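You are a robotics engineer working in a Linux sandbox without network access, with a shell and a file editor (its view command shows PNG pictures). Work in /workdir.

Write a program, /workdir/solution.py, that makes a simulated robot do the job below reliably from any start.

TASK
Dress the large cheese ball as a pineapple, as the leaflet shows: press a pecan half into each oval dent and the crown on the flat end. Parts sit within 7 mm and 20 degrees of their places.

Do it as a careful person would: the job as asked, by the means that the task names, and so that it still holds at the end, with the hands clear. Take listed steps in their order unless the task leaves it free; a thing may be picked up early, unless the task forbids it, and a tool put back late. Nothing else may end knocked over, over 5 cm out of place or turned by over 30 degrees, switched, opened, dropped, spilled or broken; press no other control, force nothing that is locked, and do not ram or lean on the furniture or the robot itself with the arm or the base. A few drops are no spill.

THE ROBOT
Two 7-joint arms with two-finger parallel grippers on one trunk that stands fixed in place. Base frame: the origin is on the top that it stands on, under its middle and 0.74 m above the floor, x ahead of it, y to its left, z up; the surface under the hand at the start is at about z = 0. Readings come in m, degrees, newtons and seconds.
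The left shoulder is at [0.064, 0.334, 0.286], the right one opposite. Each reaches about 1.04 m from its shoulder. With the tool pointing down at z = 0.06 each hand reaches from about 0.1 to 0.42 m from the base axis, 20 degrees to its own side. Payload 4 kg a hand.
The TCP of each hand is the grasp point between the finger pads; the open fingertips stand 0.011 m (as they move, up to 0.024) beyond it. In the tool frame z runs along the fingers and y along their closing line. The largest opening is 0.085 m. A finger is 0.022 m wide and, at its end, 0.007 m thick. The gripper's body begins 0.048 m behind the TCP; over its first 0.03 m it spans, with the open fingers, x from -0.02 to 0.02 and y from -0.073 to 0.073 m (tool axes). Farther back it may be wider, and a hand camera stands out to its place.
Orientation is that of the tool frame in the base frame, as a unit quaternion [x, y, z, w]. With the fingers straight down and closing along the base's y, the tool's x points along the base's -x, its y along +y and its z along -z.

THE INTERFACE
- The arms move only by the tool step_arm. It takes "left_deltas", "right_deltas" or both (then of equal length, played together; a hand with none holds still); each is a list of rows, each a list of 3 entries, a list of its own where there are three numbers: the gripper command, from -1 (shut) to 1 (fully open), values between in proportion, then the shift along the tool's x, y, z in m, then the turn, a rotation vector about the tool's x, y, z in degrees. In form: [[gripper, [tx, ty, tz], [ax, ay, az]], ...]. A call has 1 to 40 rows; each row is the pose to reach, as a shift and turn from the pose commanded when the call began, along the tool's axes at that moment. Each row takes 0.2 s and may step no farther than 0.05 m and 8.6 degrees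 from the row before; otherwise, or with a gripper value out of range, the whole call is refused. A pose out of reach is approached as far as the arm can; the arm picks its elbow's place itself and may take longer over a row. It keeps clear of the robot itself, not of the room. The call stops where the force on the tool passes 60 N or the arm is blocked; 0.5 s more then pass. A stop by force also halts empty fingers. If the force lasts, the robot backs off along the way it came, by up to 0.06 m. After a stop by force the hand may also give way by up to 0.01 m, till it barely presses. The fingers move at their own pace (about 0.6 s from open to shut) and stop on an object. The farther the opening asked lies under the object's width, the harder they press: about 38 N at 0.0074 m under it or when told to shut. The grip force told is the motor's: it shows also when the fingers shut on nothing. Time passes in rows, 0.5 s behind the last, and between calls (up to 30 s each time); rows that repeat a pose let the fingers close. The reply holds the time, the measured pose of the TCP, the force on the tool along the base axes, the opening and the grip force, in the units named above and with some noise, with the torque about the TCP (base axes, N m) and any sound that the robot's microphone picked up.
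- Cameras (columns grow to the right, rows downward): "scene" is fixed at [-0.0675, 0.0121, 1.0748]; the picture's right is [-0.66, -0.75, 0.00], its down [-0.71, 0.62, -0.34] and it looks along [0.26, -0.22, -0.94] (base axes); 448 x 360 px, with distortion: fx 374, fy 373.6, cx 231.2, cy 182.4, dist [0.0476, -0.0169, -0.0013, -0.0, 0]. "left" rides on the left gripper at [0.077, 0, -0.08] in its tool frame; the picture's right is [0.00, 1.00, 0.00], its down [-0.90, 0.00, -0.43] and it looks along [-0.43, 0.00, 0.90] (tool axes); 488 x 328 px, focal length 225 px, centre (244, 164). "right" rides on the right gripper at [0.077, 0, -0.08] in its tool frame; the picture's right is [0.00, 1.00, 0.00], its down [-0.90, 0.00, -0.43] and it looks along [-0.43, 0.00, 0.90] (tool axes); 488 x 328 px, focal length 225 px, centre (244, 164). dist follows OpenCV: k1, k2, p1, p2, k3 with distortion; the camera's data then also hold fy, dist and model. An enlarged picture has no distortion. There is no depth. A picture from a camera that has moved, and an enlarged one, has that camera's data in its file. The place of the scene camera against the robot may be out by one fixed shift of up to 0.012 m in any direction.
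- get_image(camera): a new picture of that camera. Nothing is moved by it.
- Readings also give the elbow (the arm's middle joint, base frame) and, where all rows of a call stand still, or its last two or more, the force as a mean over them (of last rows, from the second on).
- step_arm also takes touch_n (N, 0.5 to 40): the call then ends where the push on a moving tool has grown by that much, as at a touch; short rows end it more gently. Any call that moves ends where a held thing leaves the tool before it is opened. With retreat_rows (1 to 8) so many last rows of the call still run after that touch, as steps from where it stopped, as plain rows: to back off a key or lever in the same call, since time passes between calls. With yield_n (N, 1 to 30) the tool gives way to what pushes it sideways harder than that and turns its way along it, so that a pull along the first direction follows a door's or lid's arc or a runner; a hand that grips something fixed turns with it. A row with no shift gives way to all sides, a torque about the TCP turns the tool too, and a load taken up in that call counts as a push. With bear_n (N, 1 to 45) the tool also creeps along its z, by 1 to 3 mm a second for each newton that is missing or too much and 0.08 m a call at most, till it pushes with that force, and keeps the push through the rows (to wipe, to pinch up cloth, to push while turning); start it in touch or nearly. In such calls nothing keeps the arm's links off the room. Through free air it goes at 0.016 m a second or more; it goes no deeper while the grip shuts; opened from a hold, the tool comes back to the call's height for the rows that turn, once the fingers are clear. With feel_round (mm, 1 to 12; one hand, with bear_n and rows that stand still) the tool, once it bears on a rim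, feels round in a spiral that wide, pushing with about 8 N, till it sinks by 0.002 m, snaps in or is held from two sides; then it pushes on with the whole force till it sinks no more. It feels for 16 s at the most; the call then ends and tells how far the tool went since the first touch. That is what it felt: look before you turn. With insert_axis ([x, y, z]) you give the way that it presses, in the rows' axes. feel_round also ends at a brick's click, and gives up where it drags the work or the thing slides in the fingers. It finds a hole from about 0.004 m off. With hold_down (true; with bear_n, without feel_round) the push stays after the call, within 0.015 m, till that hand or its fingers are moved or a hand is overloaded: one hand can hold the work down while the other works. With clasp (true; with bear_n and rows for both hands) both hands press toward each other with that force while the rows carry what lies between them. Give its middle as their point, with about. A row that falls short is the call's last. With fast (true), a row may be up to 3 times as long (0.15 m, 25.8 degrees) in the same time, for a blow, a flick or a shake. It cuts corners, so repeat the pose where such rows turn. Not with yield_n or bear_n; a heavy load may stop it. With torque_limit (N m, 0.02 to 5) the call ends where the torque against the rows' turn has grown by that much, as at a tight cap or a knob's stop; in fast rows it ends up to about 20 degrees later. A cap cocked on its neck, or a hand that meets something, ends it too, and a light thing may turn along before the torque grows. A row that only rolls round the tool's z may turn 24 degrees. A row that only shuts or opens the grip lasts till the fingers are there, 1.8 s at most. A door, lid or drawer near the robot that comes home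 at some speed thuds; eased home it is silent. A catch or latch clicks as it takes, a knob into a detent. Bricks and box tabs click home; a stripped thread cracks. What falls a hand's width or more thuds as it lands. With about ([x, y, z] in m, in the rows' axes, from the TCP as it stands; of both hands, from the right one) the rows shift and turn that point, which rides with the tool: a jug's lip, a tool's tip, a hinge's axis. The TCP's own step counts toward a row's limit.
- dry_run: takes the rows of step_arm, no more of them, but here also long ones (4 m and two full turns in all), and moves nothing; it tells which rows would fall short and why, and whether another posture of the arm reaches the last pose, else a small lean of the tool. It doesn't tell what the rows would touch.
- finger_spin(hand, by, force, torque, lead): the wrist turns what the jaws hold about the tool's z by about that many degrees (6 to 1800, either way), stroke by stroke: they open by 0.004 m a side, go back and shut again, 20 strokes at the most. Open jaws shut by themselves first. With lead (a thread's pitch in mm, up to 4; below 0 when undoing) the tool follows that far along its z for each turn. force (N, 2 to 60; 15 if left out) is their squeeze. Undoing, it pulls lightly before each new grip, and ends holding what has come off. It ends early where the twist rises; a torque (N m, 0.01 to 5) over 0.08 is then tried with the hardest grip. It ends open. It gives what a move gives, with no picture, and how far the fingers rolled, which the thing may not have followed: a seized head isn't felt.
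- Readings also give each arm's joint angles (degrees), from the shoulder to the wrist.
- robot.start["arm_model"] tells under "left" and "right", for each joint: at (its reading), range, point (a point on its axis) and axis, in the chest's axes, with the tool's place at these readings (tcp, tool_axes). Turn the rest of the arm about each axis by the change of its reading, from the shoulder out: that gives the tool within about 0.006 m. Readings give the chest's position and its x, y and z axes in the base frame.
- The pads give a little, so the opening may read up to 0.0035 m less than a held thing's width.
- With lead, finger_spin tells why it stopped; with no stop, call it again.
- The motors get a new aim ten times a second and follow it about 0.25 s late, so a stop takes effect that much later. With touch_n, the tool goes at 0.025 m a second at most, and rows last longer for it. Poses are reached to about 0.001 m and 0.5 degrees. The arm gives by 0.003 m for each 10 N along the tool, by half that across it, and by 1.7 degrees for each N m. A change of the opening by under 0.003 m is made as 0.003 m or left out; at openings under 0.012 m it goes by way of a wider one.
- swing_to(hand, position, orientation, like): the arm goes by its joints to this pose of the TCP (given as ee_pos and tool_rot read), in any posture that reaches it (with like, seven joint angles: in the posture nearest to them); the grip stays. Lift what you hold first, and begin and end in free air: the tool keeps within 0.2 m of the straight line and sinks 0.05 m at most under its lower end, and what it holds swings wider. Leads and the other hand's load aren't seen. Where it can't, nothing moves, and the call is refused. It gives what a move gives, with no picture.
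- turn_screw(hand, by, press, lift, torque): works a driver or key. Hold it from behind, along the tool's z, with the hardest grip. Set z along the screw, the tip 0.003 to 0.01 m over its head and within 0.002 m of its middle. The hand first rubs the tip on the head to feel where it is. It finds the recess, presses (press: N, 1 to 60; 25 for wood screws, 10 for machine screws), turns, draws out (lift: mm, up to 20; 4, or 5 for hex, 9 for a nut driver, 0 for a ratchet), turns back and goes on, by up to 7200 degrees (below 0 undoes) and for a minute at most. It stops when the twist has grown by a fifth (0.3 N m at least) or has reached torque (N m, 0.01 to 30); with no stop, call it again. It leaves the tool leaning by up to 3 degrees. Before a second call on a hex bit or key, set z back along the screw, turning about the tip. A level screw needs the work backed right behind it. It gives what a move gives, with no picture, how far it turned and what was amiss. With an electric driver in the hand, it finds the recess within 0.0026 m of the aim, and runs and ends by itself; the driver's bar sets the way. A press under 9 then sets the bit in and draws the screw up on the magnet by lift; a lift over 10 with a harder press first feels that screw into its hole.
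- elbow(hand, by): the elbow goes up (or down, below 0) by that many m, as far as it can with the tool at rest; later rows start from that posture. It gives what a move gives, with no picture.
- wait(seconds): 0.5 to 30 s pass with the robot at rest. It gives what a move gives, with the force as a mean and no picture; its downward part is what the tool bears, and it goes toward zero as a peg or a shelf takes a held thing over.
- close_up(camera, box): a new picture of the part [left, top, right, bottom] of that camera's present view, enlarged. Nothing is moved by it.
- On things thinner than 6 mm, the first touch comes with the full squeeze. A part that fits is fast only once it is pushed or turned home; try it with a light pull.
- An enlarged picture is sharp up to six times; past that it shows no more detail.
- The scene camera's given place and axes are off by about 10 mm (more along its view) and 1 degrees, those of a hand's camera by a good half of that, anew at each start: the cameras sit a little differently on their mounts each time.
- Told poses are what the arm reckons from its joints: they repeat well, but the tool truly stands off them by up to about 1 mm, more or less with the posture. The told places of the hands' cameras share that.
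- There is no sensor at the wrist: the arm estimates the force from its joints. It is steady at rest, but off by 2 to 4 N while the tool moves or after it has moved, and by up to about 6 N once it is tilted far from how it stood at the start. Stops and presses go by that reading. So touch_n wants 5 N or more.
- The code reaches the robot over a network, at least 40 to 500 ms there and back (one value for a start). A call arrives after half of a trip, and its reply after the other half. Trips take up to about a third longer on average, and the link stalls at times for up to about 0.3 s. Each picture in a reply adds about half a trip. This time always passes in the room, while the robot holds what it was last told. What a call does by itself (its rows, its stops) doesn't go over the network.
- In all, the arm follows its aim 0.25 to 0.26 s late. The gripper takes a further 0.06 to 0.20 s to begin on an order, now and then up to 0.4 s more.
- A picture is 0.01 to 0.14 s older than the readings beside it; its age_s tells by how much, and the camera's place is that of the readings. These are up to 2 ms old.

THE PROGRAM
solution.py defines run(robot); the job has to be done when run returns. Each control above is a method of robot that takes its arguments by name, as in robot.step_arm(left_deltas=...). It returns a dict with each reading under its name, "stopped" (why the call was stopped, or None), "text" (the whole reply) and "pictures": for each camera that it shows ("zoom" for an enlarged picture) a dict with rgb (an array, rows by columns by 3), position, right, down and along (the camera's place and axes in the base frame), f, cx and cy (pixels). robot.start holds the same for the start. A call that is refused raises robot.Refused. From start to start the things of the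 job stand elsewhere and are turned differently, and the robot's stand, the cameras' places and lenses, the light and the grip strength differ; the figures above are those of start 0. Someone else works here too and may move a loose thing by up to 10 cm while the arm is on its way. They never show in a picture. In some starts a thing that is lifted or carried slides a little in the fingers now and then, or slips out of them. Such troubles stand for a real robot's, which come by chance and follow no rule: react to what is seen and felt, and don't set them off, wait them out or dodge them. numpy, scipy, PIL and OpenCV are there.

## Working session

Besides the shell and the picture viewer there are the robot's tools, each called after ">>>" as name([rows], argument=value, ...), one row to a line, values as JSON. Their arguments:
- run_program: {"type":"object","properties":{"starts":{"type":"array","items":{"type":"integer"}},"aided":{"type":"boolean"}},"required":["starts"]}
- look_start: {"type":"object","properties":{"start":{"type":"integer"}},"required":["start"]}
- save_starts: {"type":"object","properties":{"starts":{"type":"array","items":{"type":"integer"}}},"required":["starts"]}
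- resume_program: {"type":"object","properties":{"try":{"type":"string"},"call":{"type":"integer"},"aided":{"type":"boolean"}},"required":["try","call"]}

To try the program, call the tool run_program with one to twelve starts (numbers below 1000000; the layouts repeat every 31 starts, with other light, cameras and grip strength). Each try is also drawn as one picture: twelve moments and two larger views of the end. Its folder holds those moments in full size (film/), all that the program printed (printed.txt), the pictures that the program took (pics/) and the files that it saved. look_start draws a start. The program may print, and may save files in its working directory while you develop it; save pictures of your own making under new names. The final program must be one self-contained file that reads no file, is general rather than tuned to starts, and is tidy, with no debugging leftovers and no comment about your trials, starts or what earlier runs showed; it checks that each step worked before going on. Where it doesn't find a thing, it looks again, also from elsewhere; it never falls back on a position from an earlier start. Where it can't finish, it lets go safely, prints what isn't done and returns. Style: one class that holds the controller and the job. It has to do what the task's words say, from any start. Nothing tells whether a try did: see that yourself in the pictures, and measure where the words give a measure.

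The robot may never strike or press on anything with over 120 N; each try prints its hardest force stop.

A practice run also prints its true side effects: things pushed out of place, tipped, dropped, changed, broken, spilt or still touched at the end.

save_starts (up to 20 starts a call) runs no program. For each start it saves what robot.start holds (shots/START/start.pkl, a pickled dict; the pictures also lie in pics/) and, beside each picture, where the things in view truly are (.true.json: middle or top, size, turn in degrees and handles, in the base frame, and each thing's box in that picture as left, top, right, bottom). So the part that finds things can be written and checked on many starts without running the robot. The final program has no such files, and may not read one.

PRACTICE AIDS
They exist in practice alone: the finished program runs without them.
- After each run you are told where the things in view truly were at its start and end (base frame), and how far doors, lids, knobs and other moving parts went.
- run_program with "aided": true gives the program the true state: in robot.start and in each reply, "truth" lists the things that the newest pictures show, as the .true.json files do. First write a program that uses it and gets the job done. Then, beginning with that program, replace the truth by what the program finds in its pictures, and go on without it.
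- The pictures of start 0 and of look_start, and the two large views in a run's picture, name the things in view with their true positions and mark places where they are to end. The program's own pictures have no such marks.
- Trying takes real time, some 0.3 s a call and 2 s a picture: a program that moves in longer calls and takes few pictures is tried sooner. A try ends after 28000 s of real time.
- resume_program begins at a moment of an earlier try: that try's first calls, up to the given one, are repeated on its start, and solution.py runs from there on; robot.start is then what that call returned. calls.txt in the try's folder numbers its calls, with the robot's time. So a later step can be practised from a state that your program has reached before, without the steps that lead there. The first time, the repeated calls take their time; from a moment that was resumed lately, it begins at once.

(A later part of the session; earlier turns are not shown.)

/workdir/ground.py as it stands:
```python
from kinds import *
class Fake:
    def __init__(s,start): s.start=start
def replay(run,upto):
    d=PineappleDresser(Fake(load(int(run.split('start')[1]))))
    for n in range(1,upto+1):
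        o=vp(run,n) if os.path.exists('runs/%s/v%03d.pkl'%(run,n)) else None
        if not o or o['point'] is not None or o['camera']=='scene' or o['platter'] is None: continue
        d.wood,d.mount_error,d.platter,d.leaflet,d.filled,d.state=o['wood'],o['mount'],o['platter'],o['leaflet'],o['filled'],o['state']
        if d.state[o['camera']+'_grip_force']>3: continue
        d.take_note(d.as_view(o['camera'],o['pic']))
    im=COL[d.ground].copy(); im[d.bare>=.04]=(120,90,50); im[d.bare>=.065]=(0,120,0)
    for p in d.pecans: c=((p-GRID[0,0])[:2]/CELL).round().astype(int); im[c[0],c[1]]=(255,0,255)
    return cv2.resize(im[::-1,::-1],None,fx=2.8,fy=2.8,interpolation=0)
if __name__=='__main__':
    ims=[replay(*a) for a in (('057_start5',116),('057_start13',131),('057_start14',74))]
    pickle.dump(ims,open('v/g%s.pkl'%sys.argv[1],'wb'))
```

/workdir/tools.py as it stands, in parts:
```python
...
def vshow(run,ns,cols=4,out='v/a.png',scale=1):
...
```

```bash
cd /workdir; cat src/25_scene.py src/30_pecans.py
```

```text
    # ------------------------------------------------------------------ the leaflet and the platter

    @staticmethod
    def oval(radii, count, power=2.0):
        """Points round an oval in the xy plane."""
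        turn = np.linspace(0, 2 * np.pi, count, endpoint=False)
        circle = np.c_[np.cos(turn), np.sin(turn)]
        return np.c_[np.sign(circle) * np.abs(circle) ** (2 / power) * radii, np.zeros(count)]

    def leaflet_pattern(self):
        """Points in the leaflet's frame, each with what it should show."""
        sheet = np.array([[0, 1, 0], [np.sin(LEAFLET_LEAN), 0, np.cos(LEAFLET_LEAN)], [0, 0, 0]])
        pattern = []
        for across, up, *radii, slant in LEAFLET_DRAWINGS:
            for share, shift, count, kind in ((0.3, 0.17, 4, CHEESE), (0.88, 0, 10, BLUE), (1.18, 0, 10, WHITE)):
                ring = self.oval(share * np.array(radii), count) + [shift * radii[0], 0, 0]
                pattern += [(point, kind) for point in (ring @ self.turn("z", slant).T + [across, up, 0]) @ sheet]
        for across in np.linspace(-1, 1, 9) * (LEAFLET_WIDTH / 2 - 0.005):
            pattern += [(np.array([across, up, 0]) @ sheet, WHITE) for up in (0.005, 0.115)]
            pattern += [(np.array([-0.008, across, 0]), WOOD)]
        pattern += [(np.array([0, side * (LEAFLET_WIDTH / 2 + 0.008), 0]), WOOD) for side in (1, -1)]
        return pattern

    def platter_outline(self, margin, count):
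        return self.oval(PLATTER_RADII + margin, count, 2.4) + [0.002, 0, 0.013]

    def platter_pattern(self):
        """Points in the platter's frame, each with what it should show."""
        pattern = [(point, WOOD if margin > 0 else BLUE) for margin in (-0.008, -0.003, 0.003, 0.009)
                   for point in self.platter_outline(margin, 26)]
        pattern += [(np.array([x, y, 0.008]), BLUE) for x in (0.09, 0.12) for y in (-0.04, 0, 0.04)]
        for index, dent in enumerate(DENTS):
            height, kind = (0.005, NUT) if index in self.filled else (0, CHEESE)
            points = [[-0.009, 0, height], [0.009, 0, height]] @ self.turn("yx", dent[3:]).T
            pattern += [(point + np.array(dent[:3]) / 1000, kind) for point in points]
        return pattern

    def search(self, score, around, spread, count):
        """The row of numbers within spread of around that scores best, by a narrowing random search."""
        rows = around + spread * self.random.uniform(-1, 1, (count, len(spread)))
        jitter = np.multiply(spread, 2 / count ** (1 / len(spread)))
        for keep in np.geomspace(count / 120 + 20, 15, 9).astype(int):
            scores = np.concatenate([score(part) for part in np.array_split(rows, len(rows) // 3000 + 1)])
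            best, jitter = rows[np.argsort(-scores)[:keep]], 0.68 * jitter
            rows = np.r_[best, np.repeat(best, 12, 0) + jitter * self.random.normal(size=(12 * keep, len(spread)))]
        return best[0]

    @staticmethod
    def set_out(points, places):
        """The points, once for each place: a row of x, y, z and degrees about the vertical."""
        turns = Rotation.from_rotvec(np.radians(places[:, 3:]) * UP).as_matrix()
        return points @ turns.transpose(0, 2, 1) + places[:, None, :3]

    def match(self, views, pattern, around, spread, count):
        """The pose on the table, within spread of (x, y, degrees), at which the pattern fits the views best.

        Also gives the share of the pattern's points in view that fit. White tells little: so are wall and robot.
        """
        points, wanted = np.array([p for p, _ in pattern]), np.array([kind for _, kind in pattern])
        worth = np.where(np.eye(8), [0, 0, 0.7, 0.3, 1.5, 1.5, 1.5, 1], [0, 0, -0.7, -0.15, -0.5, -0.5, -0.3, -0.3])

        def seen(places):
            world = self.set_out(points, np.insert(places, 2, 0, 1))
            return np.array([self.sample(view, view["kinds"], world) for view in views])

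        best = self.search(lambda places: worth[wanted, seen(places)].sum((0, 2)), around, spread, count)
        kinds = seen(best[None])
        share = (kinds == wanted).sum() / max((kinds > ELSE).sum(), len(points) / 2)
        return (best * [1, 1, 0], self.turn("z", best[2])), share

    def place_of(self, pose):
        return np.array([pose[0][0], pose[0][1], self.heading(pose[1][:, 0])])

    def find_leaflet(self, views):
        """The leaflet and the wall behind it are all that can be in the arms' way high up."""
        for _ in range(4):
            self.leaflet, share = self.match(views, self.leaflet_pattern(), [0.45, 0, 0], [0.45, 0.65, 110], 100000)
            if share > 0.6:
                return
            views = [self.photo(camera) for camera in self.mount_error]
        print("The leaflet is not seen clearly.")

    def find_platter(self, views):
        self.platter = self.match(views, self.platter_pattern(), [0.35, 0, 0], [0.35, 0.55, 180], 80000)[0]

    def platter_stands(self, view):
        """Whether a whole view shows the platter's outline where it is thought to be."""
        inner, outer, foot = (self.sample(view, view["kinds"], (self.platter_outline(margin, 90) * [1, 1, height])
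                                          @ self.platter[1].T + self.platter[0])
                              for margin, height in ((-0.006, 1), (0.006, 1), (0.006, 0)))
        amiss = (inner == WOOD) | (outer == BLUE) & (foot == BLUE)
        return amiss.sum() < 5 and ((inner == BLUE) & ((outer == WOOD) | (foot == WOOD))).sum() > 8

    def match_platter(self, view, reach):
        """Move the platter to where this view shows it, up to reach away; tells whether it was seen."""
        if self.calibrated and self.platter_stands(view):
            return True
        pose, share = self.match([view], self.platter_pattern(), self.place_of(self.platter),
                                 [reach, reach, min(180, 700 * reach)], int(2e5 * reach))
        if share > 0.55:
            self.platter = pose
        return share > 0.55

    def trace_rims(self, view):
        """Find the thin dark rims of the empty dents, and the outlines of seated pecans, in an enlarged view.

        Gives points on the rims in the platter's frame, their pixels and the rims' normals in the picture.
        """
        eye, rims = self.eye(view)[0], []
        for index, dent in enumerate(DENTS):
            middle, axes = self.on_ball(dent)
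            if self.unit(eye - middle) @ axes[:, 2] > 0.5:
                rim = self.oval(PECAN[0], 24) + 0.0045 * UP if index in self.filled else self.oval(DENT_RADII, 24)
                rims.append(rim @ self.turn("yx", dent[3:]).T + np.array(dent[:3]) / 1000)
        if not rims:
            return np.empty((0, 3)), np.empty((0, 2)), np.empty((0, 2))
        rims = np.array(rims)
        per_mm = self.scale(view, self.on_ball(BALL_TOP)[0])
        shade = view["light"] + view["blue"]
        dark = cv2.GaussianBlur(shade, (0, 0), 1.5 * per_mm) - cv2.GaussianBlur(shade, (0, 0), 0.3 * per_mm)
        cheese = cv2.morphologyEx((view["kinds"] == CHEESE).astype(np.uint8), cv2.MORPH_CLOSE, self.disc(2 * per_mm))
        dark[cv2.erode(cheese, self.disc(1.8 * per_mm)) == 0] = 0
        if self.filled:
            nuts = cv2.GaussianBlur(self.nut_mask(view, per_mm).astype(np.float32), (0, 0), 0.6 * per_mm)
            dark += 0.24 * nuts * (1 - nuts)
        wide = cv2.GaussianBlur(np.clip(dark, 0, 0.06), (0, 0), 0.8 * per_mm)
        few = rims[:, ::2].reshape(-1, 3)
        place = self.search(lambda places: self.sample(view, wide, self.set_out(few, places)).sum(1),
                            np.insert(self.place_of(self.platter), 2, 0),
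                            [0.009, 0.009, 0.001 if self.calibrated else 0.012, 5], 4000)
        pixels = self.project(view, self.set_out(rims.reshape(-1, 3), place[None])[0]).reshape(len(rims), -1, 2)
        normals = self.unit(np.roll(pixels, -1, 1) - np.roll(pixels, 1, 1))[..., ::-1] * [1, -1]
        steps = np.linspace(-1.6, 1.6, 41) * per_mm
        across = pixels[..., None, :] + normals[..., None, :] * steps[:, None]
        depth = map_coordinates(dark, [across[..., 1], across[..., 0]], order=1)
        found = (depth.max(-1) > 0.015) & (np.abs(depth.argmax(-1) - 20) < 19)
        found &= (found.mean(1) > 0.45)[:, None]
        return rims[found], (pixels + normals * steps[depth.argmax(-1)][..., None])[found], normals[found]

    def fit_rims(self, traced, hands=()):
        """Fit the platter's pose, and the mounts of these hands' cameras, to pairs of a view and its traced rims.

        Each view may also be a little out of place, as the arm is. Gives the median misfit in pixels.
        """
        count = 3 + 6 * len(hands)
        first = np.r_[self.place_of(self.platter), np.zeros(count - 3 + 3 * len(traced))]
        leeway = np.r_[0.05, 0.05, 10, np.tile([0.004] * 3 + [0.006] * 3, len(hands)), [0.0007] * 3 * len(traced)]

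        def mounts(x):
            return self.mount_error | dict(zip(hands, x[3:count].reshape(-1, 6)))

        def misfit(x):
            place, errors, parts = np.insert(x[:3], 2, 0)[None], mounts(x), []
            for (view, (points, pixels, normals)), shift in zip(traced, x[count:].reshape(-1, 3)):
                shown = self.project(view, self.set_out(points, place)[0] + shift, errors[view["camera"]])
                parts.append(((shown - pixels) * normals).sum(1))
            return np.concatenate(parts)

        x = least_squares(lambda x: np.r_[misfit(x) / 1.5, (x - first) / leeway], first, x_scale=leeway,
                          loss="soft_l1", f_scale=1.5).x
        self.platter, self.mount_error = (np.r_[x[:2], 0], self.turn("z", x[2])), mounts(x)
        return np.median(np.abs(misfit(x)))

    def study_ball(self, hand, count):
        """Enlarged views of the ball from well different sides, each with its traced rims; and the whole views."""
        traced, whole, earlier, turned = [], [], [], 0 if self.calibrated else 70
        for _ in range(count + 3):
            if len(traced) == count or not self.look_at(self.on_ball(BALL_TOP)[0], 0.2, [hand], earlier, 35, turned):
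                break
            earlier.append(self.aim[hand][1])
            whole.append(self.photo(hand))
            if self.match_platter(whole[-1], 0.02 if traced else 0.12):
                self.take_note(whole[-1])
                view = self.photo(hand, self.on_ball(BALL_TOP)[0], 0.075)
                rims = self.trace_rims(view)
                if len(rims[0]) >= 40:
                    traced.append((view, rims))
        return traced, whole

    def calibrate(self):
        """The dents show at once where the platter stands and how each hand's camera sits on its mount."""
        self.calibrated = False
        traced, whole = (right + left for right, left in zip(self.study_ball("right", 4), self.study_ball("left", 4)))
        hands = [hand for hand in HANDS if sum(view["camera"] == hand for view, _ in traced) >= 2]
        if not hands:
            self.find_platter([self.photo(camera) for camera in self.mount_error])
            raise Setback("the ball's dents are not seen")
        traced = [pair for pair in traced if pair[0]["camera"] in hands]
        self.fit_rims(traced, hands)
        self.hands, self.calibrated = hands, True
        misfit = self.fit_rims([(view, self.trace_rims(view)) for view, _ in traced], hands)
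        if misfit > 1.5 or np.abs(list(self.mount_error.values())).max() > 0.045:
            self.mount_error, self.calibrated = {camera: np.zeros(6) for camera in self.mount_error}, False
            raise Setback("the views of the ball's dents do not agree")
        leaflet, share = self.match(whole, self.leaflet_pattern(), self.place_of(self.leaflet), [0.03, 0.03, 4], 4000)
        if share > 0.7:
            self.leaflet = leaflet

    def locate_platter(self):
        """Measure the platter's pose anew, but keep the old one where the two agree."""
        before, traced = self.platter, []
        for hand in sorted(self.hands, key=lambda hand: hand != self.active):
            if len(traced) < 2 and (hand == self.active or not self.held):
                traced += self.study_ball(hand, 3)[0]
        if len(traced) < 2 or self.fit_rims(traced) > 2.5:
            return
        ends = np.array([[-0.11, 0, 0], [0.06, 0, 0]])
        shift = ends @ (self.platter[1] - before[1]).T + self.platter[0] - before[0]
        if np.linalg.norm(shift, axis=1).max() < 0.0025:
            self.platter = before

    # ------------------------------------------------------------------ measuring pecans and the crown

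    def scale(self, view, point):
        """Pixels for each mm at this point."""
        return view["focal"][0] / max((point - self.eye(view)[0]) @ view["axes"][:, 2], 0.05) / 1000

    @staticmethod
    def disc(radius):
        return cv2.getStructuringElement(cv2.MORPH_ELLIPSE, (2 * int(radius) + 1,) * 2)

    def smoothed(self, mask, gaps, spikes):
        """The mask without its holes, and with gaps and spikes of up to these radii (in pixels) taken off."""
        mask = binary_fill_holes(cv2.morphologyEx(mask.astype(np.uint8), cv2.MORPH_CLOSE, self.disc(gaps)))
        return cv2.morphologyEx(mask.astype(np.uint8), cv2.MORPH_OPEN, self.disc(spikes))

    @staticmethod
    def outlines(mask):
        return [outline[:, 0] for outline in cv2.findContours(mask, cv2.RETR_EXTERNAL, cv2.CHAIN_APPROX_NONE)[0]]

    def nut_mask(self, view, per_mm):
        """The nut-coloured patches, those of touching pecans cut apart at their waist."""
        mask = self.smoothed(view["kinds"] == NUT, 0.8 * per_mm, 2.5 * per_mm)
        for outline in self.outlines(mask):
            hull = cv2.convexHull(outline)
            if cv2.contourArea(hull) > 600 * per_mm ** 2:
                depth = np.array([cv2.pointPolygonTest(hull, point, True) for point in outline.astype(float)])
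                first = depth.argmax()
                steps = np.abs(np.arange(len(outline)) - first)
                far = np.minimum(steps, len(outline) - steps) > 40 * per_mm
                if far.any() and depth[first] > 2 * per_mm:
                    second = np.where(far, np.linalg.norm(outline - outline[first], axis=1), np.inf).argmin()
                    cv2.line(mask, outline[first].tolist(), outline[second].tolist(), 0, 2)
        return mask

    def sight(self, view, solid, near, within):
        """What an enlarged view tells of the pecan or the crown nearest to a point, or None.

        Gives the eye, the ray to its middle, the planes through the eye that touch its outline, whether it is grooved,
        and how far to which side of its middle a yellowish stem shows.
        """
        per_mm, size = self.scale(view, near), np.array(view["kinds"].shape[::-1])
        if solid is PECAN:
            mask, least, most = self.nut_mask(view, per_mm), 130, 750
        else:
            mask, least, most = self.smoothed(view["kinds"] == GREEN, per_mm, 5 * per_mm), 900, 4500
        outlines = [outline for outline in self.outlines(mask) if least < cv2.contourArea(outline) / per_mm ** 2 < most
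                    and outline.min() > 0 and (outline < size - 1).all()]
        offsets = [np.linalg.norm(outline.mean(0) - self.project(view, near)) / per_mm / 1000 for outline in outlines]
        if not outlines or min(offsets) > within:
            return None
        hull = cv2.convexHull(outlines[np.argmin(offsets)])[:, 0]
        outward = self.oval(1, 36)[:, :2]
        along = outward[:, ::-1] * [-1, 1]
        touch = outward * ((hull @ outward.T).max(0) + 0.3)[:, None] + along * (along @ hull.mean(0))[:, None]
        planes = self.unit(np.cross(self.rays(view, touch + 20 * along), self.rays(view, touch - 20 * along)))
        inside = cv2.fillConvexPoly(np.zeros(size[::-1], np.uint8), hull, 1)
        inner = cv2.erode(inside, np.ones((int(5 * per_mm),) * 2)) > 0
        light = cv2.GaussianBlur(view["light"], (0, 0), 0.4 * per_mm) * inside
        hollows = cv2.morphologyEx(light, cv2.MORPH_BLACKHAT, self.disc(2.5 * per_mm))
        middle = np.argwhere(inner)[:, ::-1].mean(0)
        yellow = np.argwhere(inner & (view["red"] > -0.32) & (view["blue"] < -0.2) & (light > 3.4))[:, ::-1]
        stem = view["axes"][:, :2] @ (yellow - middle).sum(0) / max(len(yellow), 150 * per_mm ** 2) / per_mm / 1000
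        return {"eye": self.eye(view)[0], "ray": self.rays(view, middle), "planes": planes,
                "grooved": np.percentile(hollows[inner], 80) > 0.085, "stem": stem}

    def fit_solid(self, solid, sightings, first, floor=None, flat=False):
        """The pose near the first at which the solid touches the planes of all sightings, and the misfit in mm.

        With a floor (a pose) the solid rests on its xy plane, and with flat it does so without leaning.
        """
        planes = np.array([sighting["planes"] for sighting in sightings])
        eyes = np.array([[sighting["eye"]] for sighting in sightings])

        def moved(x):
            return first[0] + x[:3] / 1000, first[1] @ Rotation.from_rotvec(x[3:] / 10).as_matrix()

        def misfit(x):
            position, axes = moved(x)
            gaps = ((position - eyes) * planes).sum(-1) + self.reach(solid, planes @ axes)
            gaps = (gaps - 0.8 * gaps.mean(1, keepdims=True)).ravel()  # an outline may be a little wide or narrow
            if floor is not None:
                normal = floor[1][:, 2]
                sunk = (position - floor[0]) @ normal - self.reach(solid, -normal @ axes)
                gaps = np.r_[gaps, [sunk] * 20, np.repeat(0.03 * flat * (normal @ axes)[:2], 20)]
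            return np.r_[1000 * gaps, 0.02 * x]

        result = least_squares(misfit, np.zeros(6), loss="soft_l1", f_scale=0.5 if solid is PECAN else 2, max_nfev=30)
        return moved(result.x), np.sqrt(np.mean(result.fun[:planes[..., 0].size] ** 2))

    def crossing(self, sightings):
        """The point nearest to all rays."""
        across = [np.eye(3) - np.outer(sighting["ray"], sighting["ray"]) for sighting in sightings]
        return np.linalg.solve(sum(across), sum(part @ sighting["eye"] for part, sighting in zip(across, sightings)))

    def lies_on_ball(self, point):
        return point[2] > 0.03 and self.to_ball(point) < 0.012

    def floors_under(self, point):
        """The poses of what a thing at this point may rest on: a dent, or else table, board or platter."""
        if self.lies_on_ball(point):
            return [dent for dent in map(self.on_ball, DENTS) if np.linalg.norm(dent[0] - point) < 0.018]
        if -0.019 < self.to_platter_rim(point) < 0.006:
            return []
        around = self.ground[np.linalg.norm((GRID - point)[..., :2], axis=-1) < 0.035]
        on_wood = (around == WOOD).sum() > 3 * np.isin(around, (WHITE, BLUE)).sum() + 5
        return [(level * UP, np.eye(3)) for level in ((0,) if on_wood else (0, BOARD_HEIGHT))]

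    def fit_thing(self, solid, sightings):
        """The pose of a pecan or the crown from two or more sightings, whether it rests flat, and the misfit."""
        if solid is PECAN:
            firsts = [(self.crossing(sightings), leaning @ self.turn("z", yaw) @ side) for side in (np.eye(3), FLIP)
                      for yaw in (0, 60, 120) for leaning in self.leanings(0) + self.leanings(45, 4)]
        else:
            firsts = [(self.crossing(sightings) + 0.015 * leaning[:, 2], leaning)
                      for leaning in self.leanings(0) + self.leanings(78)]

        def fit(first, floor=None, flat=False):
            pose, misfit = self.fit_solid(solid, sightings, first, floor, flat)
            facing = np.array([-sighting["ray"] @ pose[1][:, 2] for sighting in sightings])
            grooved = np.array([sighting["grooved"] for sighting in sightings])
            if solid is PECAN:
                wrong_side = np.where(grooved, facing < 0, facing > 0.5).sum()
            else:
                wrong_side = sum(sighting["stem"] @ pose[1][:, 2] > 0.005 for sighting in sightings)
            flat = flat and abs(pose[1][:, 2] @ floor[1][:, 2]) > 0.98
            odd = 0 if flat else 0.35 if floor else 0.55
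            sunk = max(0, self.reach(solid, -UP @ pose[1]) - pose[0][2]) * (solid is PECAN)
            return {"solid": solid, "pose": pose, "flat": flat, "misfit": misfit, "sightings": sightings,
                    "doubt": misfit / self.good_fit(solid) + 0.6 * wrong_side + odd + 200 * sunk}

        fits = [min(map(fit, firsts), key=lambda thing: thing["doubt"])]
        place, axes = fits[0]["pose"]
        for floor in self.floors_under(place):
            level = floor[1] @ self.turn("z", self.heading(axes[:, 0] @ floor[1]))
            fits.append(fit((place, level), floor, True))
            if solid is PECAN:
                fits += [fit((place, level @ FLIP), floor, True), fit((place, axes), floor)]
        return min(fits, key=lambda thing: thing["doubt"])

    @staticmethod
    def good_fit(solid):
        """The misfit in mm that is usual for a true pose."""
        return 0.5 if solid is PECAN else 2.5

    def inspect(self, solid, near):
        """Look at the pecan or the crown near this point from several sides; gives its fit with the views."""
        distance, radius, lean = (0.19, 0.036, 40) if solid is PECAN else (0.24, 0.075, 56)
        outward = self.platter[1] @ (((near - self.platter[0]) @ self.platter[1] - BALL_CENTRE) / BALL_RADII ** 2)
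        normal = self.unit(UP + 0.6 * self.unit(outward) * (self.to_ball(near) < 0.03))
        sightings, views, earlier, thing = [], [], [], None
        for _ in range(5):
            hand = self.look_at(near, distance, self.hands, earlier, normal=normal, lean=lean)
            if not hand:
                break
            earlier.append(self.aim[hand][1])
            if not sightings:
                views.append(self.photo(hand))
                self.take_note(views[-1])
                places = self.pecans if solid is PECAN else (self.crown or ())[:1]
                nearest = min(places, key=lambda place: np.linalg.norm(place - near), default=UP)
                if np.linalg.norm(nearest - near) > 0.04:
                    raise Setback("it is not where it was seen")
                near = nearest
            views.append(self.photo(hand, near, radius))
            sighting = self.sight(views[-1], solid, near, (0.4 if sightings else 0.6) * radius)
            if not sighting:
                continue
            sightings.append(sighting)
            near = sighting["eye"] + sighting["ray"] * (near[2] - sighting["eye"][2]) / sighting["ray"][2]
            if len(sightings) > 1:
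                thing = self.fit_thing(solid, sightings)
                near = thing["pose"][0]
                if thing["doubt"] < 0.9 and thing["flat"] or len(sightings) == 3:
                    break
        if thing is None or thing["misfit"] > 2.4 * self.good_fit(solid):
            raise Setback("its shape is not seen clearly")
        return dict(thing, views=views)
```

```bash
cd /workdir; cat dev_base.py dev_log.py dev5.py loop5.py mk.sh; ls; ls runs | tail -30
```

```text
import pickle, sys, time, traceback
np.set_printoptions(suppress=True,precision=4,linewidth=160)
class Spy:
    def __init__(s,r): s.r=r; s.start=r.start; s.Refused=r.Refused; s.n=0; s.truth=r.start.get('truth'); s.pic=None; s.calls=0
    def __getattr__(s,k):
        def f(**a):
            o=getattr(s.r,k)(**a); s.calls+=1
            if o.get('pictures'):
                s.truth=o.get('truth'); s.pic=list(o['pictures'].values())[0]; s.n+=1
            if 'sound' in o['text'].lower() or 'thud' in o['text'].lower(): print('   SOUND',[l for l in o['text'].split('\n') if 'sound' in l.lower() or 'thud' in l.lower()])
            return o
        return f
class Dev(PineappleDresser):
    keep=True
    def __init__(s,robot): super().__init__(Spy(robot))
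    def photo(s,camera,point=None,radius=None):
        v=super().photo(camera,point,radius); v['n']=s.robot.n; v['truth']=s.robot.truth
        if s.keep:
            p=dict(s.robot.pic); p['rgb']=cv2.imencode('.png',p['rgb'])[1]
            pickle.dump(dict(pic=p,camera=camera,point=point,radius=radius,truth=s.robot.truth,mount=dict(s.mount_error),platter=s.platter,leaflet=s.leaflet,filled=set(s.filled),wood=dict(s.wood),state={k:v for k,v in s.state.items() if k not in('pictures','truth','text','arm_model')},call=s.robot.calls),open('v%03d.pkl'%s.robot.n,'wb'))
        return v
    def swing(s,h,pose,q):
        q0=s.joints(h)
        try: super().swing(h,pose,q)
        finally:
            dq=np.degrees(s.joints(h)-q)
            if np.abs(dq).max()>15: print('  SWING DEVIATES call',s.robot.calls,h,'from',np.degrees(q0).round(1),'like',np.degrees(q).round(1),'got',np.degrees(s.joints(h)).round(1),pose[0])
    def log(s,h,tag=''):
        o=s.state; p,R=s.pose(h)
        print(tag,'dev',((s.aim[h][0]-p)@R*1e3).round(1),'F',(np.array(o[h+'_contact_force'])@R).round(1),'w',o[h+'_grip_width'],'gf',o[h+'_grip_force'],o['stopped'] or '')
    def near(s,p,name='pecan half'):
        T=[t for t in s.robot.truth or [] if t['name']==name]
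        if not T: return None
        return min(T,key=lambda t:np.linalg.norm(np.array(t['centre'])-p))
def tp(t):
    return t and (t['centre'],t['yaw'],t['tilt'])
class D(Dev):
    def say(s,*a): print('[%d c%d p%d]'%(s.state['t'],s.robot.calls,s.robot.n),*a,flush=True)
    def fit_rims(s,traced,hands=()):
        m=super().fit_rims(traced,hands); s.say('fit',[len(r[0]) for v,r in traced],round(m,2),s.place_of(s.platter),*[(h,(s.mount_error[h][:3]*1e3).round(1),np.degrees(s.mount_error[h][3:]).round(2)) for h in hands], tp(s.near(s.platter[0],'large cheese ball'))); return m
    def inspect(s,solid,near):
        s.say('inspect','pecan' if solid is PECAN else 'crown',near.round(3),'hints',len(s.pecans))
        t=super().inspect(solid,near); p,R=t['pose']
        s.say('   ->',p.round(4),'yaw %.0f tilt %.0f'%(s.heading(R[:,0 if solid is PECAN else 2]),s.angle(R[:,2],UP)),'flat',t['flat'],'mis %.2f'%t['misfit'],[int(x['grooved']) for x in t['sightings']],'true',tp(s.near(p,'pecan half' if solid is PECAN else 'pineapple crown')))
        return t
    def look_further(s,d=.36):
        r=super().look_further(d); s.say('look_further',r,len(s.pecans)); return r
    def take(s,plan,thing,for_ball=False):
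        g=plan['grip']; R=plan['poses'][-1][1]
        s.say('take',plan['hand'],'cost %.1f gap %.4f w %.4f tilt %.0f'%(g['cost'],g['gap'],g['width'],s.angle(-R[:,2],UP)),'clear %.3f'%plan['gap'],g.get('slant',''))
        super().take(plan,thing,for_ball); s.log(plan['hand'],'    lifted')
    def put_down(s,*a):
        s.say('put_down'); super().put_down(*a); s.say('   at',s.aim[s.active][0])
    rec=None
    def glide(s,hand,*p,**k):
        super().glide(hand,*p,**k)
        if s.rec is not None: s.rec.append((s.pose(hand)[0],np.array(s.state[hand+'_contact_force'])))
    def press(s,hand,pose,normal,heights,force,lag=.006):
        s.rec=[]; r=None
        try: r=super().press(hand,pose,normal,heights,force,lag); return r
        finally:
            rec,s.rec=s.rec,None; F=np.array([f@normal for p,f in rec]); F0=np.median(F[:3]) if rec else 0
            s.say('   press',hand,r,'lean %.0f'%s.angle(-pose[1][:,2],normal),'F0 %.1f'%F0,' '.join('%.1f:%.1f'%(1e3*(p-pose[0])@normal,f-F0) for (p,_),f in list(zip(rec,F))[-7:]))
    def pecan_between_fingers(s,hand,index):
        r=super().pecan_between_fingers(hand,index); s.btw.append((r[:2]*1e3).round(1)); return r
    def lay_in(s,hand,index,tool,force):
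        s.btw=[]; r=None
        try: r=super().lay_in(hand,index,tool,force); return r
        finally: s.say('   lay_in',index,r,*s.btw,'w',s.state[hand+'_grip_width'])
    def look_over(s): s.say('=== look_over'); r=super().look_over(); s.say('   filled',len(s.filled),r); return r
    def fit_solid(s,solid,sightings,first,floor=None,flat=False):
        r=super().fit_solid(solid,sightings,first,floor,flat); s.lastfit=r,sightings; return r
    def pecan_in(s,hand,index):
        s.lastfit=None; r=super().pecan_in(hand,index); c,R=s.backed(s.on_ball(DENTS[index]),-.0045); msg=''
        if s.lastfit:
            (p,A),m=s.lastfit[0]; msg='err %s yaw %.0f mis %.2f gr %.3f'%(((p-c)@R*1e3).round(1),s.heading(R.T@A[:,0]),m,s.lastfit[1][0]['grooved'])
        t=s.near(c); b=s.near(c,'large cheese ball')
        if t and b:
            keep=s.platter; s.platter=(np.r_[b['centre'][:2],0],s.turn('z',b['yaw'])); c2,R2=s.backed(s.on_ball(DENTS[index]),-.0045); s.platter=keep
            msg+=' TRUE err %s yaw %.0f tilt %.0f'%(((t['centre']-c2)@R2*1e3).round(0),(t['yaw']-s.heading(R2[:,0])+90)%180-90,t['tilt']-s.angle(R2[:,2],UP))
        s.say('   in',index,bool(r),msg); return r
    def match_platter(s,view,reach):
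        b=s.place_of(s.platter); r=super().match_platter(view,reach); d=s.place_of(s.platter)-b
        s.say('   match',r,(d*[1e3,1e3,1]).round(1)); return r
    def fill_dent(s,i): s.say('=== dent',i); super().fill_dent(i)
    def park(s,h,w=None): s.say('park',h); super().park(h,w)
    def crown_error(s):
        r=super().crown_error(); c=s.near(s.platter[0],'pineapple crown'); b=s.near(s.platter[0],'large cheese ball'); m=''
        if c and b:
            keep=s.platter; s.platter=(np.r_[b['centre'][:2],0],s.turn('z',b['yaw'])); seat=s.on_ball(SEAT); s.platter=keep
            m=((c['centre']-seat[0])@seat[1]*1e3).round(0),c['tilt']
        s.say('   crown error %.1f'%(1e3*r),'TRUE',m); return r
    def locate_platter(s): s.say('locate_platter'); super().locate_platter()
    def firm_up(s,i): s.say('=== firm',i); super().firm_up(i)
    def put_on_crown(s,i): s.say('=== crown',i); super().put_on_crown(i)
    def route(s,h,g):
        t=time.process_time(); r=super().route(h,g); t=time.process_time()-t
        if r is None or t>3: s.say('   route',h,r and len(r),'%.1fs'%t,np.degrees(s.joints(h)).round(),np.degrees(g).round())
        return r
    def attempt(s,step,*a):
        def f(*a):
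            try: return step(*a)
            except ValueError: traceback.print_exc(file=sys.stdout); raise
        return super().attempt(f,*a)
    def final(s):
        T={}
        for cam in ('scene',):
            s.robot.get_image(camera=cam)
        tr=s.robot.truth
        if not tr: return ''
        b=s.near(s.platter[0],'large cheese ball')
        if not b: return 'ball hidden'
        s.platter=(np.r_[b['centre'][:2],0],s.turn('z',b['yaw'])); out=[]
        for i in range(14):
            c,R=s.pecan_place(i); t=s.near(c)
            out.append('%.0f/%.0f'%(1e3*np.linalg.norm(t['centre']-c),abs((t['yaw']-s.heading(R[:,0])+90)%180-90)) if t else '-')
        c=s.near(s.platter[0],'pineapple crown'); seat=s.on_ball(SEAT)
        return ' '.join(out)+' crown '+(str((((c['centre']-seat[0])@seat[1]*1e3).round(0),c['tilt'])) if c else '-')
    def recover(s): s.log(s.active,'recover'); super().recover()
def run(robot):
    so=sys.stdout; sys.stdout=open('log.txt','w'); t0=time.time(); d=D(robot); d.deadline=2400
    global TIME_FOR_CROWN, TIME_FOR_REPAIRS
    TIME_FOR_CROWN=600; TIME_FOR_REPAIRS=300
    try: d.dress()
    except Exception: traceback.print_exc(file=sys.stdout); traceback.print_exc(file=so)
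    d.say('end real',time.time()-t0,'cpu',time.process_time()); f=d.final(); d.say('FINAL',f); sys.stdout.close(); sys.stdout=so
    print('filled',len(d.filled),'crowned',d.crowned,'t',d.state['t'],f)
from kinds import *
from ground import Fake
run='057_start5'
d=PineappleDresser(Fake(load(5)))
def use(n):
    o=vp(run,n); d.wood,d.mount_error,d.platter,d.leaflet,d.filled,d.state=o['wood'],o['mount'],o['platter'],o['leaflet'],o['filled'],o['state']
    return o,d.as_view(o['camera'],o['pic'])
for n in range(1,119):
    if not os.path.exists('runs/%s/v%03d.pkl'%(run,n)): continue
    o=vp(run,n)
    if o['point'] is not None or o['camera']=='scene' or o['platter'] is None: continue
    o,v=use(n)
    if d.state[o['camera']+'_grip_force']>3: continue
    d.take_note(v)
V=[use(n)[1] for n in (118,119,120)]
d.active='right'
print('crown',d.crown and d.crown[0],'platter',d.place_of(d.platter))
plans=d.seating_plans(11); print([(p['hand'],p['lean'],p['gap']) for p in plans])
pose=(np.array([0.5401,-0.3204,0.0045]),d.turn('z',-44))
grips=d.seating_grips(plans,(0.006,0.0035,0.002))
for g in grips:
    tool=d.placed(pose,g['pose'])
    print(g['hand'],g['gap'],d.fingers_fit(tool,g,dict(solid=PECAN,pose=pose,views=V)),bool(d.plan(g['hand'],d.way_to(tool),.03)), tool[0], d.over_platter(d.finger_room(tool,g['width'],g['gap'])), d.finger_room(tool,g['width'],0)[:,2].min())
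#!/bin/bash
cd /workdir; cat src/[0-8]*.py > sol_core.py; cat sol_core.py dev_base.py dev_log.py $1 > solution.py; python3 -c "import ast;ast.parse(open('solution.py').read())"
M0.npy
ballhist.py
base.py
blob.py
cal.py
cal2.py
cal3.py
cal4.py
colours.py
creep.py
crownfit.py
dev1.py
dev10.py
dev11.py
dev12.py
dev13.py
dev14.py
dev16.py
dev2.py
dev3.py
dev4.py
dev5.py
dev6.py
dev7.py
dev8.py
dev9.py
dev_base.py
dev_exp.py
dev_log.py
dev_x.py
e.py
ed.py
groove.py
ground.py
hist.py
hist2.py
insp.py
kinds.py
lay.py
leans.py
leans2.py
loop5.py
mk.sh
mkinsp.py
mon.py
mon2.py
mon3.py
off.py
pics
plot_layouts.py
reach.py
recon.py
recon2.py
runs
shots
sol_core.py
solution.py
src
src_044
src_051
src_055
src_056
src_057
start0
t.py
t2.py
t3.py
tl.py
tools.py
track.py
tri.py
v
060_start10
060_start15
060_start17
060_start19
060_start20
060_start22
060_start23
060_start24
060_start27
060_start28
060_start29
060_start30
061_start15
061_start19
061_start20
061_start22
061_start24
061_start27
062_start19
062_start22
063_start15
063_start22
064_start17
064_start19
064_start20
064_start22
064_start24
064_start27
064_start28
064_start30
```

```bash
cd /workdir; cat kinds.py ground.py tools.py tl.py | head -150; grep -n "no grip fits" -B6 runs/060_start10/log.txt | head -60
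```

```text
from tools import *
import sys
exec(open('sol_core.py').read())
def mk(o):
    d=PineappleDresser.__new__(PineappleDresser); d.wood=o['wood']; d.mount_error=o['mount']; d.platter=o['platter']; d.leaflet=o['leaflet']; d.filled=o['filled']; d.crown=None; d.state=o['state']; d.held=None
    return d,d.as_view(o['camera'],o['pic'])
COL=np.array([[0,0,0],[60,60,60],[170,130,80],[255,255,255],[0,80,255],[255,255,0],[255,0,0],[0,255,0]],np.uint8)
def kshow(items,cols=4,out='v/a.png',scale=.7):
    ims=[]
    for run,n in items:
        o=vp(run,n); d,v=mk(o)
        for im in (o['pic']['rgb'].copy(),COL[v['kinds']]):
            im=cv2.resize(im,None,fx=scale,fy=scale,interpolation=cv2.INTER_AREA); cv2.putText(im,'%s %d'%(run[9:],n),(5,20),0,0.6,(255,0,255),2); ims.append(im)
    save(out,sheet(ims,cols))
from kinds import *
class Fake:
    def __init__(s,start): s.start=start
def replay(run,upto):
    d=PineappleDresser(Fake(load(int(run.split('start')[1]))))
    for n in range(1,upto+1):
        o=vp(run,n) if os.path.exists('runs/%s/v%03d.pkl'%(run,n)) else None
        if not o or o['point'] is not None or o['camera']=='scene' or o['platter'] is None: continue
        d.wood,d.mount_error,d.platter,d.leaflet,d.filled,d.state=o['wood'],o['mount'],o['platter'],o['leaflet'],o['filled'],o['state']
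        if d.state[o['camera']+'_grip_force']>3: continue
        d.take_note(d.as_view(o['camera'],o['pic']))
    im=COL[d.ground].copy(); im[d.bare>=.04]=(120,90,50); im[d.bare>=.065]=(0,120,0)
    for p in d.pecans: c=((p-GRID[0,0])[:2]/CELL).round().astype(int); im[c[0],c[1]]=(255,0,255)
    return cv2.resize(im[::-1,::-1],None,fx=2.8,fy=2.8,interpolation=0)
if __name__=='__main__':
    ims=[replay(*a) for a in (('057_start5',116),('057_start13',131),('057_start14',74))]
    pickle.dump(ims,open('v/g%s.pkl'%sys.argv[1],'wb'))
import pickle, json, numpy as np, cv2
def load(s): return pickle.load(open(f'/workdir/shots/{s}/start.pkl','rb'))
def truth(s):
    out=[]
    for c in ('scene','left','right'):
        for t in json.load(open(f'/workdir/shots/{s}/pics/000_{c}.true.json'))['things']:
            if not any(o['name']==t['name'] and o['centre']==t['centre'] for o in out): out.append(t)
    return out
def save(name,rgb): cv2.imwrite(name,cv2.cvtColor(rgb,cv2.COLOR_RGB2BGR))
def sheet(ims,cols):
    h=max(i.shape[0] for i in ims); w=max(i.shape[1] for i in ims)
    rows=(len(ims)+cols-1)//cols
    o=np.zeros((rows*h,cols*w,3),np.uint8)
    for k,i in enumerate(ims): o[k//cols*h:k//cols*h+i.shape[0],k%cols*w:k%cols*w+i.shape[1]]=i
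    return o
import os,glob
def rd(run,n):
    d=glob.glob(f'/workdir/runs/{run:03d}_*')[0] if isinstance(run,int) else run
    return pickle.load(open(f'{d}/{n}.pkl','rb'))[0]
def show(run,names,cols=3,out='v/a.png',scale=1):
    ims=[]
    for n in names:
        try: im=rd(run,n)['rgb'].copy()
        except FileNotFoundError: continue
        if scale!=1: im=cv2.resize(im,None,fx=scale,fy=scale,interpolation=cv2.INTER_CUBIC)
        cv2.putText(im,n,(5,20),0,0.6,(255,0,0),2); ims.append(im)
    save(out,sheet(ims,cols))
class Plot:
    def __init__(s,xr,yr,w=800,h=800,step=(.1,.1)):
        s.xr,s.yr,s.w,s.h=xr,yr,w,h; s.im=np.full((h,w,3),255,np.uint8)
        for x in np.arange(np.ceil(xr[0]/step[0])*step[0],xr[1],step[0]):
            u=s.px(x,0)[0]; cv2.line(s.im,(u,0),(u,h),(225,225,225)); cv2.putText(s.im,'%g'%round(x,3),(u-10,h-4),0,.35,(0,0,0))
        for y in np.arange(np.ceil(yr[0]/step[1])*step[1],yr[1],step[1]):
            v=s.px(0,y)[1]; cv2.line(s.im,(0,v),(w,v),(225,225,225)); cv2.putText(s.im,'%g'%round(y,3),(2,v),0,.35,(0,0,0))
    def px(s,x,y): return int((x-s.xr[0])/(s.xr[1]-s.xr[0])*s.w),int((s.yr[1]-y)/(s.yr[1]-s.yr[0])*s.h)
    def dot(s,x,y,c,r=2): cv2.circle(s.im,s.px(x,y),r,c,-1)
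    def line(s,xs,ys,c): cv2.polylines(s.im,[np.array([s.px(x,y) for x,y in zip(xs,ys)])],False,c,1)
def vp(run,n):
    d=glob.glob(f'/workdir/runs/{run}')[0]; o=pickle.load(open(f'{d}/v{n:03d}.pkl','rb'))
    o['pic']['rgb']=cv2.imdecode(o['pic']['rgb'],1); return o
def vshow(run,ns,cols=4,out='v/a.png',scale=1):
    ims=[]
    for n in ns:
        try: im=vp(run,n)['pic']['rgb'].copy()
        except FileNotFoundError: continue
        if scale!=1: im=cv2.resize(im,None,fx=scale,fy=scale,interpolation=cv2.INTER_AREA)
        cv2.putText(im,str(n),(5,20),0,0.6,(255,0,0),2); ims.append(im)
    save(out,sheet(ims,cols))
import re,sys,glob,itertools
for d in sorted(glob.glob('runs/'+sys.argv[1])):
    ev=[]; t=0
    for l in open(d+'/log.txt'):
        m=re.match(r'\[(\d+) ',l)
        if m: t=int(m[1])
        m=re.search(r'=== (\w+) ?(\d*)',l)
        if m: ev.append((m[1][0]+(m[2] if m[1]=='dent' else ''),t))
        elif l.startswith('Setback') and ev and ev[-1][0]=='f' : ev.append(('!',t))
    out=[]
    for k,g in itertools.groupby(ev,key=lambda e:e[0]):
        g=list(g); out.append('%s%s'%(k,'x%d'%len(g) if len(g)>1 else '')+('@%d'%g[0][1] if k in 'cl' or k=='f' and len(g)>5 else ''))
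    print(d[9:],' '.join(out))
132-[796 c479 p116] inspect pecan [ 0.301 -0.143  0.008] hints 6
133-[805 c485 p119] park left
134-[822 c491 p120]    -> [ 0.3054 -0.1384  0.0129] yaw 162 tilt 0 flat True mis 0.88 [1, 1, 1] true ([0.306, -0.139, 0.013], -22.0, 0)
135-[822 c491 p120] === dent 7
136-[822 c491 p120] inspect pecan [ 0.306 -0.138  0.008] hints 6
137-[834 c500 p124]    -> [ 0.3052 -0.1386  0.0127] yaw -20 tilt 0 flat True mis 0.56 [1, 1, 1] true ([0.306, -0.139, 0.013], -22.0, 0)
138:Setback: no grip fits the pecan.
--
211-[1232 c730 p176]    in 9 True err [-1.7 -1.1  0. ] yaw 0 mis 0.16 gr 1.000 TRUE err [-3.  1.  0.] yaw -1 tilt -1
212-[1244 c738 p176]    press right True lean 0 F0 -0.2 4.4:-0.1 4.4:0.0 2.9:1.4 1.6:2.0 0.8:3.3 0.7:4.9 0.6:8.2
213-[1247 c741 p177]    in 9 True err [-1.7 -1.2  0. ] yaw 0 mis 0.16 gr 1.000 TRUE err [-3.  1.  0.] yaw -1 tilt -1
214-[1247 c741 p177] === dent 10
215-[1247 c741 p177] inspect pecan [ 0.304 -0.136  0.008] hints 4
216-[1272 c752 p181]    -> [ 0.3051 -0.1382  0.0127] yaw -20 tilt 0 flat True mis 0.75 [1, 1, 1] true ([0.306, -0.139, 0.013], -23.0, 0)
217:Setback: no grip fits the pecan.
--
280-[1620 c954 p232]    in 12 True err [-1.5  0.6  0. ] yaw 0 mis 0.19 gr 1.000 TRUE err [-1.  2.  0.] yaw -1 tilt -1
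281-[1620 c954 p232] === dent 13
282-[1620 c954 p232] look_further False 1
283-[1620 c954 p232] inspect pecan [ 0.304 -0.137  0.008] hints 1
284-[1627 c960 p235] park left
285-[1644 c966 p236]    -> [ 0.3054 -0.1386  0.0128] yaw 158 tilt 0 flat True mis 0.89 [1, 1, 1] true ([0.306, -0.139, 0.013], -23.0, 0)
286:Setback: no grip fits the pecan.
--
323-[1860 c1068 p268] look_further True 1
324-[1863 c1070 p269] look_further True 1
325-[1866 c1072 p270] look_further True 1
326-[1866 c1072 p270] look_further False 1
327-[1866 c1072 p270] inspect pecan [ 0.304 -0.132  0.008] hints 1
328-[1876 c1079 p274]    -> [ 0.3051 -0.1384  0.0128] yaw 157 tilt 0 flat True mis 0.72 [1, 1, 1] true ([0.306, -0.139, 0.013], -23.0, 0)
329:Setback: no grip fits the pecan.
--
334-[1891 c1088 p279]    match True [0. 0. 0.]
335-[1891 c1089 p280] fit [250, 293, 158] 1.29 [  0.3574  -0.0825 -46.1259] ([0.359, -0.084, 0.029], -46.0, 0)
336-[1891 c1089 p280] === dent 13
337-[1891 c1089 p280] look_further False 1
338-[1891 c1089 p280] inspect pecan [ 0.3   -0.145  0.008] hints 1
339-[1910 c1097 p284]    -> [ 0.3053 -0.1382  0.0128] yaw 159 tilt 0 flat True mis 0.95 [1, 1, 1] true ([0.306, -0.139, 0.013], -23.0, 0)
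340:Setback: no grip fits the pecan.
--
373-[2064 c1173 p312] look_further True 1
374-[2069 c1176 p313] look_further True 1
375-[2072 c1178 p314] look_further True 1
376-[2072 c1178 p314] look_further False 1
377-[2072 c1178 p314] inspect pecan [ 0.303 -0.131  0.008] hints 1
378-[2088 c1186 p318]    -> [ 0.3051 -0.1381  0.0128] yaw -20 tilt 0 flat True mis 0.62 [1, 1, 1] true ([0.306, -0.139, 0.013], -23.0, 0)
379:Setback: no grip fits the pecan.
--
408-[2205 c1258 p345] look_further True 1
409-[2207 c1260 p346] look_further True 1
410-[2211 c1262 p347] look_further True 1
411-[2211 c1262 p347] look_further False 1
412-[2211 c1262 p347] inspect pecan [ 0.309 -0.144  0.008] hints 1
413-[2218 c1267 p350]    -> [ 0.3049 -0.1385  0.0126] yaw 158 tilt 0 flat True mis 0.35 [1, 1] true ([0.306, -0.139, 0.013], -23.0, 0)
414:Setback: no grip fits the pecan.
--
419-[2229 c1275 p355]    match True [0. 0. 0.]
420-[2229 c1276 p356] fit [214, 242, 163] 1.09 [  0.3573  -0.0826 -46.1304] ([0.359, -0.084, 0.029], -46.0, 0)
421-[2229 c1276 p356] === dent 13
422-[2229 c1276 p356] look_further False 1
```

```bash
cd /workdir; for s in 10 15 19 30; do echo == $s; grep -B1 "no grip fits" runs/060_start$s/log.txt | grep -- '->' | awk '{$1="";print}' | cut -c1-170 | awk 'NR%6==1' | head -8; grep 'fit \[' runs/060_start$s/log.txt | tail -1 | cut -c1-150; done
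python3 -c "
from tools import *
ims=[]
for run,ns in (('060_start10',(121,122,123,124)),):
    vshow(run,ns,4)
"
```

```text
== 10
 c500 p124] -> [ 0.3052 -0.1386 0.0127] yaw -20 tilt 0 flat True mis 0.56 [1, 1, 1] true ([0.306, -0.139, 0.013], -22.0, 0)
 c1267 p350] -> [ 0.3049 -0.1385 0.0126] yaw 158 tilt 0 flat True mis 0.35 [1, 1] true ([0.306, -0.139, 0.013], -23.0, 0)
 c2060 p591] -> [ 0.3051 -0.139 0.0126] yaw -23 tilt 0 flat True mis 0.79 [1, 1, 1] true ([0.306, -0.139, 0.013], -23.0, 0)
 c2357 p718] -> [ 0.3048 -0.1387 0.0128] yaw -23 tilt 0 flat True mis 0.94 [1, 0, 1] true ([0.306, -0.139, 0.013], -23.0, 0)
 c2690 p867] -> [ 0.3053 -0.1386 0.0128] yaw 158 tilt 0 flat True mis 0.93 [1, 1, 1] true ([0.306, -0.139, 0.013], -23.0, 0)
[4821 c2739 p891] fit [277, 179, 168] 1.25 [  0.3572  -0.0824 -46.1981] ([0.359, -0.084, 0.029], -46.0, 0)
== 15
 c1676 p431] -> [ 0.3719 -0.0726 0.0118] yaw 147 tilt 147 flat False mis 1.07 [0, 0] true ([0.375, -0.071, 0.017], -45.0, 90)
[3387 c2222 p672] fit [249, 250, 173] 1.43 [  0.3126  -0.1732 -87.535 ] ([0.312, -0.175, 0.029], -89.0, 0)
== 19
 c1685 p437] -> [ 0.4455 -0.1425 0.0126] yaw -74 tilt 180 flat True mis 0.44 [0, 0] true ([0.446, -0.142, 0.014], 106.0, 164)
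[4009 c2639 p699] fit [273, 253, 190] 1.1 [  0.3648  -0.2056 -92.11  ] ([0.364, -0.206, 0.029], -92.0, 0)
== 30
 c554 p132] -> [ 0.4623 -0.2526 0.0125] yaw 62 tilt 0 flat True mis 0.17 [1, 1] true ([0.462, -0.253, 0.013], 62.0, 0)
 c876 p249] -> [ 0.4622 -0.2525 0.0126] yaw 61 tilt 0 flat True mis 0.20 [1, 1] true ([0.463, -0.253, 0.013], 62.0, 0)
 c1068 p327] -> [ 0.4621 -0.2525 0.0125] yaw 61 tilt 0 flat True mis 0.16 [1, 1] true ([0.463, -0.253, 0.013], 62.0, 0)
 c1690 p512] -> [ 0.4618 -0.2531 0.0126] yaw 60 tilt 0 flat True mis 0.26 [1, 1] true ([0.462, -0.253, 0.013], 62.0, 0)
 c1844 p592] -> [ 0.462 -0.2528 0.0126] yaw 61 tilt 0 flat True mis 0.19 [1, 1] true ([0.462, -0.253, 0.013], 62.0, 0)
 c1998 p672] -> [ 0.4619 -0.253 0.0126] yaw 61 tilt 0 flat True mis 0.19 [1, 1] true ([0.462, -0.253, 0.013], 62.0, 0)
 c2139 p749] -> [ 0.4624 -0.2527 0.0125] yaw 60 tilt 0 flat True mis 0.27 [1, 1] true ([0.462, -0.253, 0.013], 62.0, 0)
 c2247 p803] -> [ 0.4619 -0.253 0.0126] yaw 61 tilt 0 flat True mis 0.19 [1, 1] true ([0.462, -0.253, 0.013], 62.0, 0)
[4741 c2452 p917] fit [283, 181, 216] 1.2 [  0.3879  -0.2094 -87.6524] ([0.389, -0.211, 0.029], -87.0, 0)
```

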